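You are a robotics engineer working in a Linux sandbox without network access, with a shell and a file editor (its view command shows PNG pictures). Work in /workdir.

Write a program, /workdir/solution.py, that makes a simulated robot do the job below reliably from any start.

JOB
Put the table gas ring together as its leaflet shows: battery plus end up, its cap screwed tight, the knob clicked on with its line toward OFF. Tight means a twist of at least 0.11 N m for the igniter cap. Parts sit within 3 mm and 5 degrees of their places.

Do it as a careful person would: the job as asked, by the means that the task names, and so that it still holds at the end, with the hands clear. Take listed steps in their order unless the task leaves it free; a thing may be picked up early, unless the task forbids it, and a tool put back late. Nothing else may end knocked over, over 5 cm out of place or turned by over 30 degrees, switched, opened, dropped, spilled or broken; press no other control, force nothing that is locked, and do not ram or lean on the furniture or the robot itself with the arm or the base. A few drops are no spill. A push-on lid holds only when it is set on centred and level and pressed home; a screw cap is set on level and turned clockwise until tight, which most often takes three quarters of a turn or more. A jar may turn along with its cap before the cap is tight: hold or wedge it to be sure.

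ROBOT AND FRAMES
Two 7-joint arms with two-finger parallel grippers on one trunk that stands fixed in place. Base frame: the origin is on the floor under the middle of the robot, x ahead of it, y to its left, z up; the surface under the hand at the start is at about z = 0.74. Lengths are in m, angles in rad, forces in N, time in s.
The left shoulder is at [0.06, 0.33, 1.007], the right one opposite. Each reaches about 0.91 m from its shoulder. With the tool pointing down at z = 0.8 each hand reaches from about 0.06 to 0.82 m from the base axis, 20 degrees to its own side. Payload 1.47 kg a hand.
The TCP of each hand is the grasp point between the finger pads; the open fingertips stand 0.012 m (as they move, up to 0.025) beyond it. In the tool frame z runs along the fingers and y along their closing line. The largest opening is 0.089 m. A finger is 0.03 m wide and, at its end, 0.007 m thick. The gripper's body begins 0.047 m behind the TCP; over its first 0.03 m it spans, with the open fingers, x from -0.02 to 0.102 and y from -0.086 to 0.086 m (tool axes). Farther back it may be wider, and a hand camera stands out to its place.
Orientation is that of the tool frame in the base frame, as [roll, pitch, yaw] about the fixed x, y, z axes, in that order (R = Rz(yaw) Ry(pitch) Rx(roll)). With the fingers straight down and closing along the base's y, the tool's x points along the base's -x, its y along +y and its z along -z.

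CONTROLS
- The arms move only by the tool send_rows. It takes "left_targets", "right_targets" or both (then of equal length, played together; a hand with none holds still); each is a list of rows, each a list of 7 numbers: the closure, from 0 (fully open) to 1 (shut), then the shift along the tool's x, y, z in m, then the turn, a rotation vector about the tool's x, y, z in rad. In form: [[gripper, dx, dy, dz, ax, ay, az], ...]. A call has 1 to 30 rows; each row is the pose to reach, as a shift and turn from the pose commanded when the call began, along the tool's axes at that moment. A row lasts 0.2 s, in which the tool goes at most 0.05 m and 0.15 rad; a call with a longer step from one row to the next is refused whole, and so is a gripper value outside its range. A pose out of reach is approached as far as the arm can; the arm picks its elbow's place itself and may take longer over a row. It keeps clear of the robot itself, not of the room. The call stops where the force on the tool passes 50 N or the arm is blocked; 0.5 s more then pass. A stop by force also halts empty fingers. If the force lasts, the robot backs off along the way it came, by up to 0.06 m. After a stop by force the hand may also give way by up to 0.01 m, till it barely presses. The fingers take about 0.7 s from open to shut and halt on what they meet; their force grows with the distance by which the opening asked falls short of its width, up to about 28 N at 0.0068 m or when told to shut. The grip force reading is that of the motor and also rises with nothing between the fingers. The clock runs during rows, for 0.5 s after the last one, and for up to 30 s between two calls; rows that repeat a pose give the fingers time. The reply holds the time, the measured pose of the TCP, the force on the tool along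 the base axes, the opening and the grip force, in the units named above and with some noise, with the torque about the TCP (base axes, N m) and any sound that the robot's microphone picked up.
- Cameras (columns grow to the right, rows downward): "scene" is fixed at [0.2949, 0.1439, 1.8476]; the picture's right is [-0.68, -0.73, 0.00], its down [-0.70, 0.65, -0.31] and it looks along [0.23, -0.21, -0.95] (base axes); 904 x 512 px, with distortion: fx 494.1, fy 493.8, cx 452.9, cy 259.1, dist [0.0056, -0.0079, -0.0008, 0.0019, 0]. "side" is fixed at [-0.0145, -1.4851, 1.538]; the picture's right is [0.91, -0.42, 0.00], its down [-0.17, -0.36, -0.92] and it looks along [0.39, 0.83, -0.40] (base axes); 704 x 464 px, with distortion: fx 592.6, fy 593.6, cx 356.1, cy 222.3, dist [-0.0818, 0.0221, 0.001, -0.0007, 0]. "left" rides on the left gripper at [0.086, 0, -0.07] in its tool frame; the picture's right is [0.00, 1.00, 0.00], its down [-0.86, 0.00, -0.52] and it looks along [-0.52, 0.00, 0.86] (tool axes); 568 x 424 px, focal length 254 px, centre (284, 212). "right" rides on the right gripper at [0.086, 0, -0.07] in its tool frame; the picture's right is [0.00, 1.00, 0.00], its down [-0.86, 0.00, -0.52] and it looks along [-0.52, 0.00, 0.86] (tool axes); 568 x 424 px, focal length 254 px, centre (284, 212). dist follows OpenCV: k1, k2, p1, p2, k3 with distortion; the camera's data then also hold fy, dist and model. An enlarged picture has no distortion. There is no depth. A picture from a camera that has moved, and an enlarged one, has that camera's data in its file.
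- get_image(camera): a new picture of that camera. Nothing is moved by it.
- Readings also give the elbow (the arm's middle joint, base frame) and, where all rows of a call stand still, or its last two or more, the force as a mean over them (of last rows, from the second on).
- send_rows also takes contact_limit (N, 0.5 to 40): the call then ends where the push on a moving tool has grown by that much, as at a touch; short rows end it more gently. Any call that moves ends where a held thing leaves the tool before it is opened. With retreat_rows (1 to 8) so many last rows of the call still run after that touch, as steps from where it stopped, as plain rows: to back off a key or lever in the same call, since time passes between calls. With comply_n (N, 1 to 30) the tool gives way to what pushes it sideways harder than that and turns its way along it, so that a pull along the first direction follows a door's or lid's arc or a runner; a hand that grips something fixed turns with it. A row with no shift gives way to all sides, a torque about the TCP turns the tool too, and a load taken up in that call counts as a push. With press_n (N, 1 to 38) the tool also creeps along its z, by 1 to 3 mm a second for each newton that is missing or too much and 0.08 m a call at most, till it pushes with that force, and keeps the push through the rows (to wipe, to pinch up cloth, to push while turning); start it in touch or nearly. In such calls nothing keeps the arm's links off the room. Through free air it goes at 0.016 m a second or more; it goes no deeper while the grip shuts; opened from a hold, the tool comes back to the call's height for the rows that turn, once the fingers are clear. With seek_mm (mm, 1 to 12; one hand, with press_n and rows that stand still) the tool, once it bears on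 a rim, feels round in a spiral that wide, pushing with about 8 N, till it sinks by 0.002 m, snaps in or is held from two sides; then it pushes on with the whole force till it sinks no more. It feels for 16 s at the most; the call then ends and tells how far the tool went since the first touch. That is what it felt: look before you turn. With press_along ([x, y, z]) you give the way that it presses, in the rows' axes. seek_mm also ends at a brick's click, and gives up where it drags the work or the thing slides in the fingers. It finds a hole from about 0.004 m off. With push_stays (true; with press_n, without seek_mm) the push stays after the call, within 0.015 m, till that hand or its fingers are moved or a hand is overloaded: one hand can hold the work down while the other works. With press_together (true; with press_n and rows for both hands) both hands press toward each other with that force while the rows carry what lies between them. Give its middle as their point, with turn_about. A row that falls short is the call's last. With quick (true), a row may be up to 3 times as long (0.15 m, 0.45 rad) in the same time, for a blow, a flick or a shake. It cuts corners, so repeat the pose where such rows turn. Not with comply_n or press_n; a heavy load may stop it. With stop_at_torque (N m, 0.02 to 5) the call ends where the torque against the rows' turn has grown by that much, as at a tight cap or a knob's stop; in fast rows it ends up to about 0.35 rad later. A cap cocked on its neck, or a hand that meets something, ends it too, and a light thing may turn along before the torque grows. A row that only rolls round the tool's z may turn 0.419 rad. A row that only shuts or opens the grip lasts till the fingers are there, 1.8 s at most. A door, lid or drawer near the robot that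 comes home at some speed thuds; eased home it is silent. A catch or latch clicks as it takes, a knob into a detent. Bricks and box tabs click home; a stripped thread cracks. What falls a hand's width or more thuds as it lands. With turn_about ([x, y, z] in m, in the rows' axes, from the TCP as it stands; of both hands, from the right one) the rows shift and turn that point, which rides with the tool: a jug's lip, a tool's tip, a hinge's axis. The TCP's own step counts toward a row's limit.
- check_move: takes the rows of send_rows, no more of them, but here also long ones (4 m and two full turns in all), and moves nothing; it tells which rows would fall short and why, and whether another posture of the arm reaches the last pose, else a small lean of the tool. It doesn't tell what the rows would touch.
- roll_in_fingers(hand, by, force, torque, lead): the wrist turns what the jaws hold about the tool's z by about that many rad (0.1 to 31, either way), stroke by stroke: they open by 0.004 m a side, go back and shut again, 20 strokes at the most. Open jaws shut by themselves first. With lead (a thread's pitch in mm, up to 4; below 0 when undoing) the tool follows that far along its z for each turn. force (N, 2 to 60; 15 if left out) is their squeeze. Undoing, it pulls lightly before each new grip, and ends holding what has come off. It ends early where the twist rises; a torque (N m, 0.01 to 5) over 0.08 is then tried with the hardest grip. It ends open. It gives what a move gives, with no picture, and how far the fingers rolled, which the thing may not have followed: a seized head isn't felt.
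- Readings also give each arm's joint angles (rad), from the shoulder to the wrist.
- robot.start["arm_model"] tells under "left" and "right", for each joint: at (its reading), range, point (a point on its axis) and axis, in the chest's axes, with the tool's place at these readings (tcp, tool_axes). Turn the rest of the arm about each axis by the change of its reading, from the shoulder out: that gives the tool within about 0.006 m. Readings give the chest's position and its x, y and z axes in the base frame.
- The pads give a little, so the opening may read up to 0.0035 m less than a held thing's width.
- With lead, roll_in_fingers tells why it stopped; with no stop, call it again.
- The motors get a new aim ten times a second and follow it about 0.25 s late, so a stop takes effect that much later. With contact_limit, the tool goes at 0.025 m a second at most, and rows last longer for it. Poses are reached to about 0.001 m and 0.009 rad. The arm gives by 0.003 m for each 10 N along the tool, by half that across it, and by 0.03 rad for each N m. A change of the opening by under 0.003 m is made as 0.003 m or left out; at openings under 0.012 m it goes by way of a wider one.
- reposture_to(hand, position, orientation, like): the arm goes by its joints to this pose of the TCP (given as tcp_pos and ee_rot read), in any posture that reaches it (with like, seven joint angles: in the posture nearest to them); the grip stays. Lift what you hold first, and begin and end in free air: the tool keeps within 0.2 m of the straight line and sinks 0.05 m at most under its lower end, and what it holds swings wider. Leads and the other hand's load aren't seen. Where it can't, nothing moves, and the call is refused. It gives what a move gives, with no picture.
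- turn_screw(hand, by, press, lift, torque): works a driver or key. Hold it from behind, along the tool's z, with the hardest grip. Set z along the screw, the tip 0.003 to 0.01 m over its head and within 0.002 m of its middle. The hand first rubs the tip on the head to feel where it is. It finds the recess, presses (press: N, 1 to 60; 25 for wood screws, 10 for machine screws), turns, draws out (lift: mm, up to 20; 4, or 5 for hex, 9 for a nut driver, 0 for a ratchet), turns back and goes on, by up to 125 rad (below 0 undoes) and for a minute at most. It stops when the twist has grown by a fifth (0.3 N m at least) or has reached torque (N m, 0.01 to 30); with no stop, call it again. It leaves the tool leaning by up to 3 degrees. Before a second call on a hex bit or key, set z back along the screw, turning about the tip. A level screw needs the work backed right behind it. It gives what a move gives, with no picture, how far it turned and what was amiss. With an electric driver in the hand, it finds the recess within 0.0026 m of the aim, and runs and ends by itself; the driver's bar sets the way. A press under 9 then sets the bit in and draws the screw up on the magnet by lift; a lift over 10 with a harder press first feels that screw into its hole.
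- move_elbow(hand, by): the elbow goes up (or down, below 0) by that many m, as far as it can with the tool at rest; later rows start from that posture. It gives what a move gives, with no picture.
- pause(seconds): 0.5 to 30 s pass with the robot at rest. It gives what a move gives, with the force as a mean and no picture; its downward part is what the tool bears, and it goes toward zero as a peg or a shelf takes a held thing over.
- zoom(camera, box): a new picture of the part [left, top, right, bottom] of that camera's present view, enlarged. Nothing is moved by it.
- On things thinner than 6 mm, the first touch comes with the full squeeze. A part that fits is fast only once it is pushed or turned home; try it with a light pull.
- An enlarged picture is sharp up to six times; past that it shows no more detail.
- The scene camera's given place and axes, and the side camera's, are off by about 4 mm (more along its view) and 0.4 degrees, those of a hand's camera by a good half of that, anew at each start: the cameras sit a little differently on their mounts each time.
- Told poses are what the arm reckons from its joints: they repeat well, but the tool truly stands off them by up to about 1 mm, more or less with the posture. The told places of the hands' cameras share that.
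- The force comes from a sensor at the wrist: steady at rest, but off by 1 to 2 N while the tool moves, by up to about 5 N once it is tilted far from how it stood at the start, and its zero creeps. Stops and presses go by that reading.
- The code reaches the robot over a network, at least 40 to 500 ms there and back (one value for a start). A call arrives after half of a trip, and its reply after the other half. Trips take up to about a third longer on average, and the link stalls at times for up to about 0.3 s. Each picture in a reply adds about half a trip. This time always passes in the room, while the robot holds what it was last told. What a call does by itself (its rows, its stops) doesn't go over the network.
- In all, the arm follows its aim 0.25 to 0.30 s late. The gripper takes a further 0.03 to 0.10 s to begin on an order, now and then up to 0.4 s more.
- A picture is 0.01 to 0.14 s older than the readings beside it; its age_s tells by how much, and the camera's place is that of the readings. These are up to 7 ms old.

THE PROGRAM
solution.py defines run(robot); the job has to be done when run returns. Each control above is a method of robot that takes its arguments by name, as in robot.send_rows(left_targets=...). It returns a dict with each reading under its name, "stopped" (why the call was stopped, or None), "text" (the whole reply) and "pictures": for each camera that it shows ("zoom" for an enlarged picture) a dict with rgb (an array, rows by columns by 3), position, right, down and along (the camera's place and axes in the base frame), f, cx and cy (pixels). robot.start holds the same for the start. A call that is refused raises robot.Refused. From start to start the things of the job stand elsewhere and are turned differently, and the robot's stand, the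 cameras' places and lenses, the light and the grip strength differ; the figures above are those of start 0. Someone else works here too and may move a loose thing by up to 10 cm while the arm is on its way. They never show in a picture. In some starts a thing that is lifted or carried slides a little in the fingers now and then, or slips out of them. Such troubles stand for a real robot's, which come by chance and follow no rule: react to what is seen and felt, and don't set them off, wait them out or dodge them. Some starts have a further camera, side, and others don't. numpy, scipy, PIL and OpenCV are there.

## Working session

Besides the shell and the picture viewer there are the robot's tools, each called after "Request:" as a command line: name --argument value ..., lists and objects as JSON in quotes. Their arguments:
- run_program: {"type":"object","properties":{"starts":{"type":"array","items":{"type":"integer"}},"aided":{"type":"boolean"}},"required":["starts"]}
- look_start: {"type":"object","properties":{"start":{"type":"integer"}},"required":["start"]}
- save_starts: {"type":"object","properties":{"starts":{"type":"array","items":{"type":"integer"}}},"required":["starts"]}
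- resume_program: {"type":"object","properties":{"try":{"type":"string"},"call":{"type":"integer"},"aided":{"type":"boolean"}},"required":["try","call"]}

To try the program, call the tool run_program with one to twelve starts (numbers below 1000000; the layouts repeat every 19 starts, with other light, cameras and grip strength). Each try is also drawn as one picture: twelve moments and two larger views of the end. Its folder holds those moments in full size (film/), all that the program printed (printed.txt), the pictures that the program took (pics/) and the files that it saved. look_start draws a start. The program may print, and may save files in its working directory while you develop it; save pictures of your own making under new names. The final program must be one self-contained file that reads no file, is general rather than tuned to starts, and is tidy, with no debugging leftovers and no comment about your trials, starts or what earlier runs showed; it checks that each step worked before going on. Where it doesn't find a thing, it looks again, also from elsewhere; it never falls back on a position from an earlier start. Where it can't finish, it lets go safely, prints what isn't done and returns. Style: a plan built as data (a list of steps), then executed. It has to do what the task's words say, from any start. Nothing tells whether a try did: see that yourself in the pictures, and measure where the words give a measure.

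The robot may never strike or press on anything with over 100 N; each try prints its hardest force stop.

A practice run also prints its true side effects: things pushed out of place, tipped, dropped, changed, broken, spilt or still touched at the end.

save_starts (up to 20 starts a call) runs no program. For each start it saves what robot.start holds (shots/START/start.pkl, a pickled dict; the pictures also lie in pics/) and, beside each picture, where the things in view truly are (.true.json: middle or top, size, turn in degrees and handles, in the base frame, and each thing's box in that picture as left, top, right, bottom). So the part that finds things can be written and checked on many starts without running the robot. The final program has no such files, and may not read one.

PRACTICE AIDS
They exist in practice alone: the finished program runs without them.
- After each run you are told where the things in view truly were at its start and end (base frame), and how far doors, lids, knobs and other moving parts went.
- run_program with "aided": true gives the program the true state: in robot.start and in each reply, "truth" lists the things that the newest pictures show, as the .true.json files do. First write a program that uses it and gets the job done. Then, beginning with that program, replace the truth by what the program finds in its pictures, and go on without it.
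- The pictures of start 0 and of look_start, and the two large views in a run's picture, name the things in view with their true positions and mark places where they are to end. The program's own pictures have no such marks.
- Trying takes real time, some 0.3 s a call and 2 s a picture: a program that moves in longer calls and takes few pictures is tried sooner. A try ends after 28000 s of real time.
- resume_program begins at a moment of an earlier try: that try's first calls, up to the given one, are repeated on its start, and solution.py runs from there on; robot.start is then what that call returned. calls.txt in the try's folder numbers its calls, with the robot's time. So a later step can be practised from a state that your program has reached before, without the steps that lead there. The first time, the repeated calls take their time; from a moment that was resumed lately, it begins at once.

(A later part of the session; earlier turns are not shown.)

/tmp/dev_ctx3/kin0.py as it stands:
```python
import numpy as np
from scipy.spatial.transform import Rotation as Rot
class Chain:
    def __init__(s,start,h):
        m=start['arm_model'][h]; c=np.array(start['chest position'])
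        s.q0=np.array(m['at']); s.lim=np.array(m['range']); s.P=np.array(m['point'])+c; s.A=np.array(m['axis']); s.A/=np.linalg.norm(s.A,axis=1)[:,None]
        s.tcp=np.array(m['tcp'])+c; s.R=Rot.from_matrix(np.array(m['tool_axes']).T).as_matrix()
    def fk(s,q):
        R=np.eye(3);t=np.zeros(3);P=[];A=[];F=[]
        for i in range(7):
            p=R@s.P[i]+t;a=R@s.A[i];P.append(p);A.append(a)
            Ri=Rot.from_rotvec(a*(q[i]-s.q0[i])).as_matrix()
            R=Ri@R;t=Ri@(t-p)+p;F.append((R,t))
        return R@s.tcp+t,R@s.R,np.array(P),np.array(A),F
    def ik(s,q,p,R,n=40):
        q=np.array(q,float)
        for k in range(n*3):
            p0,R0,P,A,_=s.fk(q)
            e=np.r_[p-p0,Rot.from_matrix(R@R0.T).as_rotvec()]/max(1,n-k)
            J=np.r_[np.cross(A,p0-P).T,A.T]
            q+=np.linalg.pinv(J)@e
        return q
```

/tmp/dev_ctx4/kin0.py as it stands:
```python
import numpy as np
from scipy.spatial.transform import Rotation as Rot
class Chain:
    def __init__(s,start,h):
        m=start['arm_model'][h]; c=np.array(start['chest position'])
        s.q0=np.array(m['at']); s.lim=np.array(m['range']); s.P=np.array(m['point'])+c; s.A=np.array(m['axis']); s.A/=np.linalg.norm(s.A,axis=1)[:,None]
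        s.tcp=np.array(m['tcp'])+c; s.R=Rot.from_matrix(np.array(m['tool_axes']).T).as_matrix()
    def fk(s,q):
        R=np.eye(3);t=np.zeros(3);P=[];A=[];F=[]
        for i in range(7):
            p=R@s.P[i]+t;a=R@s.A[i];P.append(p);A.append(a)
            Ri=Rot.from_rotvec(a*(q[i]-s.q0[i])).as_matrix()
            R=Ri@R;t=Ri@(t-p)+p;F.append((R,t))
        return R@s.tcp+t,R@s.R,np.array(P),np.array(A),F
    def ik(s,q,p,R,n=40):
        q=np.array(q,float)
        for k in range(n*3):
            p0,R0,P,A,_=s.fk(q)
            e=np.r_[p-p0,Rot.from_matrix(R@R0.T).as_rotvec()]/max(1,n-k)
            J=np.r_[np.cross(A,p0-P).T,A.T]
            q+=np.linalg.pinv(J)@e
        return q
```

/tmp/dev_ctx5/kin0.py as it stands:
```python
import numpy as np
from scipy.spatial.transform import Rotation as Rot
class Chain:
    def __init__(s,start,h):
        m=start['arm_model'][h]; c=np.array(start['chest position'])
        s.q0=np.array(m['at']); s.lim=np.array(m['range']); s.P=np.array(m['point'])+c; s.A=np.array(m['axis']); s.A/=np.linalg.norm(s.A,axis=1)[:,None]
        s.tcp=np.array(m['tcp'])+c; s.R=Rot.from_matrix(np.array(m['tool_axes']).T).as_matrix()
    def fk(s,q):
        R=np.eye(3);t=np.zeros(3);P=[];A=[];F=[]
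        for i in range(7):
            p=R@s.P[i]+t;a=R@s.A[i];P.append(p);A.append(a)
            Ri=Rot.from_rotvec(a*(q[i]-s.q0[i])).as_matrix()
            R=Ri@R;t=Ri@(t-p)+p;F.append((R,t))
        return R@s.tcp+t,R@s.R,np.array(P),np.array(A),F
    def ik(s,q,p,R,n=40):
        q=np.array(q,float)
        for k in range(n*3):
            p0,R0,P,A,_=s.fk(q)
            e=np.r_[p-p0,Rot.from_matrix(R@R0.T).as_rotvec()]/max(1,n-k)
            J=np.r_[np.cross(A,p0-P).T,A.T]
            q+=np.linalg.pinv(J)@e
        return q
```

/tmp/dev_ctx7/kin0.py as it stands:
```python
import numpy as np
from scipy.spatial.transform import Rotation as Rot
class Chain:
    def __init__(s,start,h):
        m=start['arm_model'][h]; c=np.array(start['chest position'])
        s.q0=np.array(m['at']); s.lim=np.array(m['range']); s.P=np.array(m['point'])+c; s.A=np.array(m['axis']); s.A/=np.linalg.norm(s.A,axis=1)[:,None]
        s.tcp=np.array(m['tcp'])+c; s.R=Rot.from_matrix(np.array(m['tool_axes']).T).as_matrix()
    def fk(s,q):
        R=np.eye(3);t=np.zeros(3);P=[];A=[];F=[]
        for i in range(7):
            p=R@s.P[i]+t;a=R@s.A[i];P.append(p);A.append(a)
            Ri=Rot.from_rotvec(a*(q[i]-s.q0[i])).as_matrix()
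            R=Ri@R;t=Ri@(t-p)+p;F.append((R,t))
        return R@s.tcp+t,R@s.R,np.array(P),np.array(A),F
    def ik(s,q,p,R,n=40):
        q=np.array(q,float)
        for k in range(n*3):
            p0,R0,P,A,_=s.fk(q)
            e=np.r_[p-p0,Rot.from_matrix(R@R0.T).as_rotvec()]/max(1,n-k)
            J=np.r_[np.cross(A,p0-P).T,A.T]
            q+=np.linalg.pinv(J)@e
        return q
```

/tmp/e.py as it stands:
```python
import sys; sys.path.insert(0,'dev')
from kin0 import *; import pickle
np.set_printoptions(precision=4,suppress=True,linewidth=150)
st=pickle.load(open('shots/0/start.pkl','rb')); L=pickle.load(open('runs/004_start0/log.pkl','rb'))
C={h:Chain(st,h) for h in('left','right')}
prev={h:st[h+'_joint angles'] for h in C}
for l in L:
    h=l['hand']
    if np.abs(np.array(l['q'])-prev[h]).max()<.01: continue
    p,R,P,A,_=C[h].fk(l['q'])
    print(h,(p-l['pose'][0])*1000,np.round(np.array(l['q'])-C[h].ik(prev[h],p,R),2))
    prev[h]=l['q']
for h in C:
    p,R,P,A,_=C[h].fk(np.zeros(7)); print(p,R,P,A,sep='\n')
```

Request:
run_program --starts '[100,101,102,103,104,105]' --aided false

```text
start 100: the program ran to its end; ended at 907 s after 455 calls; force stops 0; side effects: none; picture: runs/024_start100/film.png
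truly, at the start (base frame, m): drip pan middle [0.656, 0.412, 0.748], turned -89.0 degrees; burner body middle [0.524, -0.266, 0.758], turned 138.0 degrees; brass flame ring middle [0.365, -0.285, 0.747], turned -140.0 degrees; black burner cap middle [0.401, -0.038, 0.747], turned 107.0 degrees; small brass crown middle [0.362, 0.139, 0.751], turned -150.0 degrees; wind shield ring middle [0.444, 0.409, 0.76], turned 158.0 degrees; pot support middle [0.637, -0.129, 0.789], turned 18.0 degrees; pot support middle [0.653, -0.178, 0.789], turned 18.0 degrees; pot support middle [0.669, -0.228, 0.789], turned 18.0 degrees; pot support middle [0.685, -0.277, 0.789], turned 18.0 degrees; battery middle [0.481, -0.162, 0.765], turned 141.0 degrees; igniter cap middle [0.426, 0.231, 0.755], turned -19.0 degrees; gas knob middle [0.389, -0.161, 0.754], turned -5.0 degrees; table gas ring middle [0.591, 0.11, 0.784], turned -90.0 degrees; wooden cell stand middle [0.415, 0.06, 0.75], turned -90.0 degrees; pump head middle [0.436, -0.435, 0.751], turned -90.0 degrees
truly, at the end (base frame, m): drip pan middle [0.58, 0.14, 0.804], turned -89.0 degrees; burner body middle [0.58, 0.14, 0.819], turned -176.0 degrees; brass flame ring middle [0.58, 0.14, 0.838], turned -52.0 degrees; black burner cap middle [0.579, 0.14, 0.847], turned 93.0 degrees; small brass crown middle [0.579, 0.14, 0.856], turned -180.0 degrees; wind shield ring middle [0.58, 0.14, 0.819], turned 100.0 degrees; pot support middle [0.631, 0.088, 0.835], turned -45.0 degrees; pot support middle [0.528, 0.089, 0.835], turned -135.0 degrees; pot support middle [0.529, 0.192, 0.835], turned 135.0 degrees; pot support middle [0.632, 0.191, 0.835], turned 45.0 degrees; battery middle [0.631, 0.006, 0.821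], turned 170.0 degrees; igniter cap middle [0.632, 0.006, 0.835], turned 135.0 degrees; gas knob middle [0.528, 0.006, 0.812], turned -90.0 degrees; pump head middle [0.436, -0.435, 0.751], turned -90.0 degrees; pump head middle [0.436, -0.52, 0.751], turned -90.0 degrees; soap pump middle [0.655, -0.43, 0.824], turned -90.0 degrees
set the burner body on the jet: the fingers missed the burner body
the gas ring is put together

start 101: the program ran to its end; ended at 874 s after 467 calls; force stops 0; side effects: none; picture: runs/024_start101/film.png
truly, at the start (base frame, m): drip pan middle [0.702, 0.418, 0.748], turned -134.0 degrees; burner body middle [0.497, -0.125, 0.758], turned -88.0 degrees; brass flame ring middle [0.46, -0.291, 0.747], turned -120.0 degrees; black burner cap middle [0.355, 0.206, 0.747], turned -40.0 degrees; small brass crown middle [0.744, -0.262, 0.751], turned 133.0 degrees; wind shield ring middle [0.4, 0.478, 0.76], turned -136.0 degrees; pot support middle [0.587, -0.121, 0.789], turned 3.0 degrees; pot support middle [0.59, -0.173, 0.789], turned 3.0 degrees; pot support middle [0.593, -0.225, 0.789], turned 3.0 degrees; pot support middle [0.595, -0.277, 0.789], turned 3.0 degrees; battery middle [0.476, 0.287, 0.765], turned -134.0 degrees; igniter cap middle [0.381, -0.089, 0.755], turned 126.0 degrees; gas knob middle [0.331, -0.325, 0.754], turned 162.0 degrees; table gas ring middle [0.541, 0.11, 0.784], turned -90.0 degrees; wooden cell stand middle [0.365, 0.06, 0.75], turned -90.0 degrees; soap pump middle [0.605, -0.43, 0.824], turned -90.0 degrees
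truly, at the end (base frame, m): drip pan middle [0.53, 0.141, 0.804], turned -139.0 degrees; burner body middle [0.53, 0.141, 0.819], turned -24.0 degrees; brass flame ring middle [0.53, 0.141, 0.838], turned -17.0 degrees; black burner cap middle [0.53, 0.14, 0.847], turned -54.0 degrees; small brass crown middle [0.53, 0.14, 0.856], turned 135.0 degrees; wind shield ring middle [0.53, 0.141, 0.819], turned 123.0 degrees; pot support middle [0.581, 0.192, 0.835], turned 45.0 degrees; pot support middle [0.478, 0.192, 0.835], turned 135.0 degrees; pot support middle [0.479, 0.089, 0.835], turned -135.0 degrees; pot support middle [0.582, 0.089, 0.835], turned -45.0 degrees; battery middle [0.582, 0.007, 0.821], turned 152.0 degrees; igniter cap middle [0.582, 0.006, 0.835], turned 155.0 degrees; gas knob middle [0.478, 0.006, 0.812], turned -90.0 degrees; pump head middle [0.386, -0.435, 0.751], turned -90.0 degrees; pump head middle [0.386, -0.52, 0.751], turned -90.0 degrees; soap pump middle [0.605, -0.43, 0.824], turned -90.0 degrees
set the burner body on the jet: the fingers missed the burner body
the gas ring is put together

start 102: the program ran to its end; ended at 756 s after 408 calls; force stops 0; side effects: none; picture: runs/024_start102/film.png
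truly, at the start (base frame, m): drip pan middle [0.626, 0.293, 0.748], turned -97.0 degrees; burner body middle [0.542, -0.213, 0.758], turned -87.0 degrees; brass flame ring middle [0.782, -0.359, 0.747], turned 157.0 degrees; black burner cap middle [0.373, -0.124, 0.747], turned 33.0 degrees; small brass crown middle [0.494, -0.432, 0.751], turned -35.0 degrees; wind shield ring middle [0.397, 0.243, 0.76], turned 77.0 degrees; pot support middle [0.652, -0.226, 0.789], turned -5.0 degrees; pot support middle [0.648, -0.278, 0.789], turned -5.0 degrees; pot support middle [0.643, -0.33, 0.789], turned -5.0 degrees; pot support middle [0.638, -0.381, 0.789], turned -5.0 degrees; battery middle [0.454, -0.175, 0.765], turned 147.0 degrees; igniter cap middle [0.403, -0.2, 0.755], turned 98.0 degrees; gas knob middle [0.38, -0.408, 0.754], turned 97.0 degrees; table gas ring middle [0.591, 0.01, 0.784], turned -90.0 degrees; wooden cell stand middle [0.415, -0.04, 0.75], turned -90.0 degrees; pump head middle [0.436, -0.535, 0.751], turned -90.0 degrees
truly, at the end (base frame, m): drip pan middle [0.58, 0.04, 0.804], turned -129.0 degrees; burner body middle [0.58, 0.04, 0.819], turned -100.0 degrees; brass flame ring middle [0.581, 0.041, 0.838], turned -162.0 degrees; black burner cap middle [0.581, 0.04, 0.847], turned 81.0 degrees; small brass crown middle [0.581, 0.04, 0.856], turned -35.0 degrees; wind shield ring middle [0.58, 0.04, 0.819], turned 51.0 degrees; pot support middle [0.529, 0.092, 0.835], turned 135.0 degrees; pot support middle [0.631, 0.092, 0.835], turned 45.0 degrees; pot support middle [0.529, -0.011, 0.835], turned -135.0 degrees; pot support middle [0.632, -0.011, 0.835], turned -45.0 degrees; battery middle [0.632, -0.094, 0.821],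 turned -170.0 degrees; igniter cap middle [0.632, -0.094, 0.834], turned -150.0 degrees; gas knob middle [0.528, -0.094, 0.812], turned -90.0 degrees; pump head middle [0.436, -0.535, 0.751], turned -90.0 degrees; pump head middle [0.436, -0.62, 0.751], turned -90.0 degrees; soap pump middle [0.655, -0.53, 0.824], turned -90.0 degrees
the gas ring is put together

start 103: the program ran to its end; ended at 904 s after 454 calls; force stops 0; side effects: none; picture: runs/024_start103/film.png
truly, at the start (base frame, m): drip pan middle [0.633, 0.365, 0.748], turned -162.0 degrees; burner body middle [0.481, -0.091, 0.758], turned -92.0 degrees; brass flame ring middle [0.562, -0.234, 0.747], turned -18.0 degrees; black burner cap middle [0.394, 0.152, 0.747], turned -12.0 degrees; small brass crown middle [0.567, -0.151, 0.751], turned -89.0 degrees; wind shield ring middle [0.438, 0.405, 0.76], turned -100.0 degrees; pot support middle [0.673, -0.088, 0.789], turned 2.0 degrees; pot support middle [0.675, -0.14, 0.789], turned 2.0 degrees; pot support middle [0.677, -0.192, 0.789], turned 2.0 degrees; pot support middle [0.679, -0.244, 0.789], turned 2.0 degrees; battery middle [0.446, -0.183, 0.765], turned 107.0 degrees; igniter cap middle [0.4, -0.051, 0.755], turned 148.0 degrees; gas knob middle [0.499, -0.338, 0.754], turned 170.0 degrees; table gas ring middle [0.591, 0.11, 0.784], turned -90.0 degrees; wooden cell stand middle [0.415, 0.06, 0.75], turned -90.0 degrees; soap pump middle [0.655, -0.43, 0.824], turned -90.0 degrees
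truly, at the end (base frame, m): drip pan middle [0.58, 0.14, 0.804], turned 166.0 degrees; burner body middle [0.58, 0.14, 0.819], turned -57.0 degrees; brass flame ring middle [0.58, 0.14, 0.838], turned 37.0 degrees; black burner cap middle [0.58, 0.14, 0.847], turned -41.0 degrees; small brass crown middle [0.58, 0.14, 0.856], turned -13.0 degrees; wind shield ring middle [0.581, 0.139, 0.819], turned -161.0 degrees; pot support middle [0.631, 0.088, 0.835], turned -45.0 degrees; pot support middle [0.528, 0.191, 0.835], turned 135.0 degrees; pot support middle [0.631, 0.192, 0.835], turned 45.0 degrees; pot support middle [0.529, 0.089, 0.835], turned -135.0 degrees; battery middle [0.632, 0.006, 0.821], turned 140.0 degrees; igniter cap middle [0.632, 0.006, 0.835], turned 140.0 degrees; gas knob middle [0.528, 0.006, 0.812], turned -90.0 degrees; pump head middle [0.436, -0.435, 0.751], turned -90.0 degrees; pump head middle [0.436, -0.52, 0.751], turned -90.0 degrees; soap pump middle [0.655, -0.43, 0.824], turned -90.0 degrees
set the flame ring on the burner body: the flame ring slipped out of the fingers
the gas ring is put together

start 104: the program ran to its end; ended at 960 s after 526 calls; force stops 0; side effects: none; picture: runs/024_start104/film.png
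truly, at the start (base frame, m): drip pan middle [0.599, 0.275, 0.748], turned -137.0 degrees; burner body middle [0.515, -0.186, 0.758], turned -53.0 degrees; brass flame ring middle [0.409, -0.454, 0.747], turned -162.0 degrees; black burner cap middle [0.486, -0.312, 0.747], turned 157.0 degrees; small brass crown middle [0.57, -0.368, 0.751], turned 15.0 degrees; wind shield ring middle [0.407, 0.324, 0.76], turned 94.0 degrees; pot support middle [0.687, -0.231, 0.789], turned -13.0 degrees; pot support middle [0.675, -0.281, 0.789], turned -13.0 degrees; pot support middle [0.663, -0.332, 0.789], turned -13.0 degrees; pot support middle [0.652, -0.383, 0.789], turned -13.0 degrees; battery middle [0.403, -0.104, 0.765], turned 3.0 degrees; igniter cap middle [0.416, 0.163, 0.755], turned 168.0 degrees; gas knob middle [0.389, -0.17, 0.754], turned 131.0 degrees; table gas ring middle [0.591, 0.01, 0.784], turned -90.0 degrees; wooden cell stand middle [0.415, -0.04, 0.75], turned -90.0 degrees; pump head middle [0.436, -0.535, 0.751], turned -90.0 degrees
truly, at the end (base frame, m): drip pan middle [0.579, 0.04, 0.804], turned 179.0 degrees; burner body middle [0.58, 0.04, 0.819], turned 23.0 degrees; brass flame ring middle [0.58, 0.04, 0.838], turned -162.0 degrees; black burner cap middle [0.58, 0.04, 0.847], turned 120.0 degrees; small brass crown middle [0.58, 0.04, 0.856], turned 43.0 degrees; wind shield ring middle [0.58, 0.04, 0.819], turned 125.0 degrees; pot support middle [0.631, 0.091, 0.835], turned 45.0 degrees; pot support middle [0.528, 0.091, 0.835], turned 135.0 degrees; pot support middle [0.528, -0.011, 0.835], turned -135.0 degrees; pot support middle [0.631, -0.012, 0.835], turned -45.0 degrees; battery middle [0.631, -0.094, 0.821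], turned 45.0 degrees; igniter cap middle [0.632, -0.094, 0.835], turned 126.0 degrees; gas knob middle [0.528, -0.094, 0.812], turned -90.0 degrees; pump head middle [0.436, -0.535, 0.751], turned -90.0 degrees; pump head middle [0.436, -0.62, 0.751], turned -90.0 degrees; soap pump middle [0.655, -0.53, 0.824], turned -90.0 degrees
set the burner body on the jet: the burner body slipped out of the fingers
set the black cap on the flame ring: the black cap slipped out of the fingers
the gas ring is put together

start 105: the program ran to its end; ended at 906 s after 459 calls; force stops 0; side effects: none; picture: runs/024_start105/film.png
truly, at the start (base frame, m): drip pan middle [0.588, 0.351, 0.748], turned -95.0 degrees; burner body middle [0.52, -0.14, 0.758], turned -91.0 degrees; brass flame ring middle [0.51, -0.251, 0.747], turned 138.0 degrees; black burner cap middle [0.403, -0.173, 0.747], turned -41.0 degrees; small brass crown middle [0.541, -0.383, 0.751], turned -32.0 degrees; wind shield ring middle [0.397, 0.297, 0.76], turned -56.0 degrees; pot support middle [0.619, -0.128, 0.789], turned 7.0 degrees; pot support middle [0.625, -0.18, 0.789], turned 7.0 degrees; pot support middle [0.632, -0.231, 0.789], turned 7.0 degrees; pot support middle [0.639, -0.283, 0.789], turned 7.0 degrees; battery middle [0.325, 0.163, 0.765], turned -75.0 degrees; igniter cap middle [0.343, 0.102, 0.755], turned -146.0 degrees; gas knob middle [0.419, -0.268, 0.754], turned 1.0 degrees; table gas ring middle [0.541, 0.06, 0.784], turned -90.0 degrees; wooden cell stand middle [0.365, 0.01, 0.75], turned -90.0 degrees; soap pump middle [0.605, -0.48, 0.824], turned -90.0 degrees
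truly, at the end (base frame, m): drip pan middle [0.531, 0.089, 0.804], turned -99.0 degrees; burner body middle [0.531, 0.09, 0.819], turned -34.0 degrees; brass flame ring middle [0.531, 0.09, 0.838], turned 167.0 degrees; black burner cap middle [0.53, 0.089, 0.847], turned -26.0 degrees; small brass crown middle [0.53, 0.09, 0.856], turned 27.0 degrees; wind shield ring middle [0.531, 0.09, 0.819], turned -131.0 degrees; pot support middle [0.582, 0.141, 0.835], turned 45.0 degrees; pot support middle [0.479, 0.038, 0.835], turned -135.0 degrees; pot support middle [0.479, 0.142, 0.835], turned 135.0 degrees; pot support middle [0.582, 0.039, 0.835], turned -45.0 degrees; battery middle [0.582, -0.044, 0.821], turned -90.0 degrees; igniter cap middle [0.582, -0.044, 0.835], turned -144.0 degrees; gas knob middle [0.478, -0.044, 0.812], turned -90.0 degrees; pump head middle [0.386, -0.485, 0.751], turned -90.0 degrees; soap pump middle [0.605, -0.48, 0.824], turned -90.0 degrees; pump head middle [0.386, -0.57, 0.751], turned -90.0 degrees
set the burner body on the jet: the knob is not where it was
the gas ring is put together
```

View /workdir/runs/024_start100/film.png

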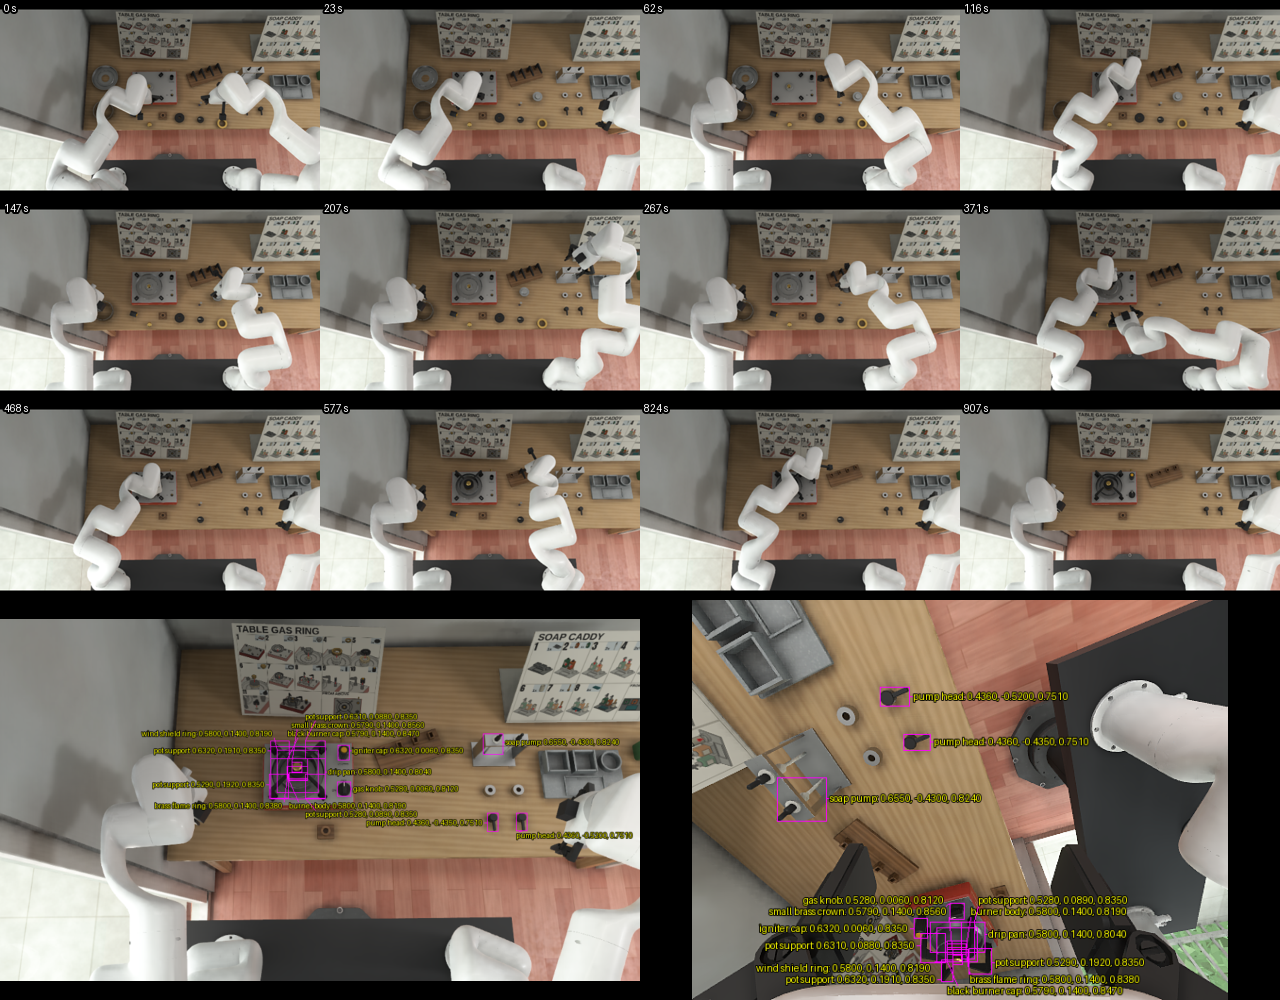

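```bash
cd /workdir && cat tmp/e.py; ls runs/024_start100; sed -n 55,100p runs/024_start100/calls.txt | cut -c1-220; ls runs/024_start100/pics | head -70 | tr '\n' ' '
```

```text
import pickle,numpy as np,glob,sys
N=['drip pan','burner body','brass flame ring','black burner cap','small brass crown','wind shield ring']
for d in sorted(sum((glob.glob(f'/workdir/runs/{p}*') for p in sys.argv[1:]),[])):
    try: R=pickle.load(open(d+'/rec.pkl','rb'))
    except Exception: continue
    last={}
    for r in R:
        for t in r['truth'] or []: last[t['name']]=t
    if 'table gas ring' not in last: continue
    S=np.array(last['table gas ring']['centre'][:2])+(-.011,.03)
    print(d[-11:],*[f"{((np.array(last[n]['centre'][:2])-S)*1000).round(1).tolist()}t{last[n].get('tilt')}".replace(' ','') for n in N],'knob',last['gas knob']['yaw'])
print(last['wind shield ring'])
calls.txt
film
film.png
pics
printed.txt
solution.py
55 134.5 s send_rows
56 134.8 s zoom
57 135.2 s zoom
58 138.9 s reposture_to
59 141.2 s reposture_to
60 144.1 s reposture_to
61 145.3 s send_rows
62 145.6 s get_image
63 146.8 s send_rows
64 150.8 s send_rows
65 152.3 s send_rows
66 153.6 s send_rows
67 155.5 s send_rows
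68 158.9 s reposture_to
69 161.3 s reposture_to
70 163.7 s send_rows
71 163.9 s get_image
72 165.8 s reposture_to
73 167.5 s reposture_to
74 167.8 s get_image
75 169.5 s reposture_to
76 169.8 s get_image
77 171.7 s reposture_to
78 172.0 s get_image
79 176.5 s reposture_to
80 176.9 s get_image
81 181.0 s reposture_to
82 181.3 s get_image
83 184.1 s reposture_to
84 186.5 s reposture_to
85 188.9 s send_rows
86 189.2 s get_image
87 192.0 s reposture_to
88 192.3 s get_image
89 193.9 s reposture_to
90 194.2 s get_image
91 196.7 s reposture_to
92 197.0 s get_image
93 198.9 s reposture_to
94 199.1 s get_image
95 203.7 s reposture_to
96 203.9 s get_image
97 207.4 s reposture_to
98 207.6 s zoom
99 210.1 s reposture_to
100 210.4 s zoom
000_left.json 000_left.png 000_right.json 000_right.png 000_scene.json 000_scene.png 000_side.json 000_side.png 005_left.json 005_left.png 009_left.json 009_left.png 013_left.json 013_left.png 015_left.json 015_left.png 018_left.json 018_left.png 020_left.json 020_left.png 025_right.json 025_right.png 028_right.json 028_right.png 030_right.json 030_right.png 034_right.json 034_right.png 037_right.json 037_right.png 039_right.json 039_right.png 041_scene.json 041_scene.png 048_left.json 048_left.png 060_zoom.json 060_zoom.png 061_zoom.json 061_zoom.png 063_zoom.json 063_zoom.png 064_zoom.json 064_zoom.png 067_zoom.json 067_zoom.png 068_zoom.json 068_zoom.png 071_zoom.json 071_zoom.png 072_zoom.json 072_zoom.png 078_right.json 078_right.png 089_left.json 089_left.png 093_left.json 093_left.png 095_left.json 095_left.png 097_left.json 097_left.png 100_left.json 100_left.png 102_left.json 102_left.png 107_right.json 107_right.png 109_right.json 109_right.png 
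```

```bash
cd /workdir && ls runs/024_start100/pics/*.png | sed 's/.*\///' | sed -n 28,56p | tr '\n' ' '; echo; ls runs/024_start101/pics/*.png | sed 's/.*\///' | sed -n 22,56p | tr '\n' ' '; cat dev/mont.py; sed -n 55,75p runs/024_start101/calls.txt
```

```text
089_left.png 093_left.png 095_left.png 097_left.png 100_left.png 102_left.png 107_right.png 109_right.png 111_right.png 114_right.png 116_right.png 118_right.png 121_zoom.png 123_zoom.png 125_zoom.png 128_zoom.png 129_scene.png 134_right.png 145_zoom.png 146_zoom.png 149_zoom.png 150_zoom.png 152_zoom.png 153_zoom.png 156_zoom.png 157_zoom.png 163_left.png 173_zoom.png 174_zoom.png 
064_zoom.png 066_zoom.png 067_zoom.png 071_zoom.png 072_zoom.png 077_left.png 088_left.png 090_left.png 092_left.png 095_left.png 097_left.png 100_left.png 103_right.png 105_right.png 108_right.png 111_right.png 114_right.png 116_right.png 118_zoom.png 121_zoom.png 123_zoom.png 125_zoom.png 126_scene.png 132_left.png 141_zoom.png 142_zoom.png 144_zoom.png 145_zoom.png 148_zoom.png 149_zoom.png 152_zoom.png 153_zoom.png 157_right.png 169_zoom.png 170_zoom.png import sys,glob
from PIL import Image,ImageDraw
def mont(files,cols,out='tmp/m.png',w=568,rot=False,h=None):
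    ims=[Image.open(f).convert('RGB') if isinstance(f,str) else Image.fromarray(f) for f in files]
    h=h or int(w*ims[0].height/ims[0].width)
    M=Image.new('RGB',(w*cols,h*((len(ims)+cols-1)//cols)))
    for i,(im,f) in enumerate(zip(ims,files)):
        s=min(w/im.width,h/im.height); im=im.resize((int(im.width*s),int(im.height*s)),Image.LANCZOS)
        if rot: im=im.rotate(180)
        if isinstance(f,str): ImageDraw.Draw(im).text((2,2),f.split('/')[-1],fill=(255,255,0))
        M.paste(im,((i%cols)*w,(i//cols)*h))
    M.save(out)
if __name__=='__main__':
    a=sys.argv[1:]; rot='-r' in a; a=[x for x in a if x!='-r']
    mont(a[2:],int(a[0]),w=int(a[1]),rot=rot)
55 123.8 s send_rows
56 125.7 s send_rows
57 125.9 s zoom
58 126.3 s zoom
59 131.5 s reposture_to
60 133.0 s reposture_to
61 134.3 s send_rows
62 134.5 s get_image
63 135.7 s send_rows
64 139.6 s send_rows
65 141.1 s send_rows
66 142.2 s send_rows
67 144.1 s send_rows
68 146.7 s reposture_to
69 148.2 s reposture_to
70 150.5 s send_rows
71 150.7 s get_image
72 153.7 s reposture_to
73 153.9 s get_image
74 157.7 s reposture_to
75 157.9 s get_image
```

```bash
cd /workdir && python3 dev/mont.py 2 568 runs/024_start100/pics/078_right.png runs/024_start100/pics/134_right.png runs/024_start101/pics/077_left.png runs/024_start101/pics/132_left.png
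```

```text
(no output)
```

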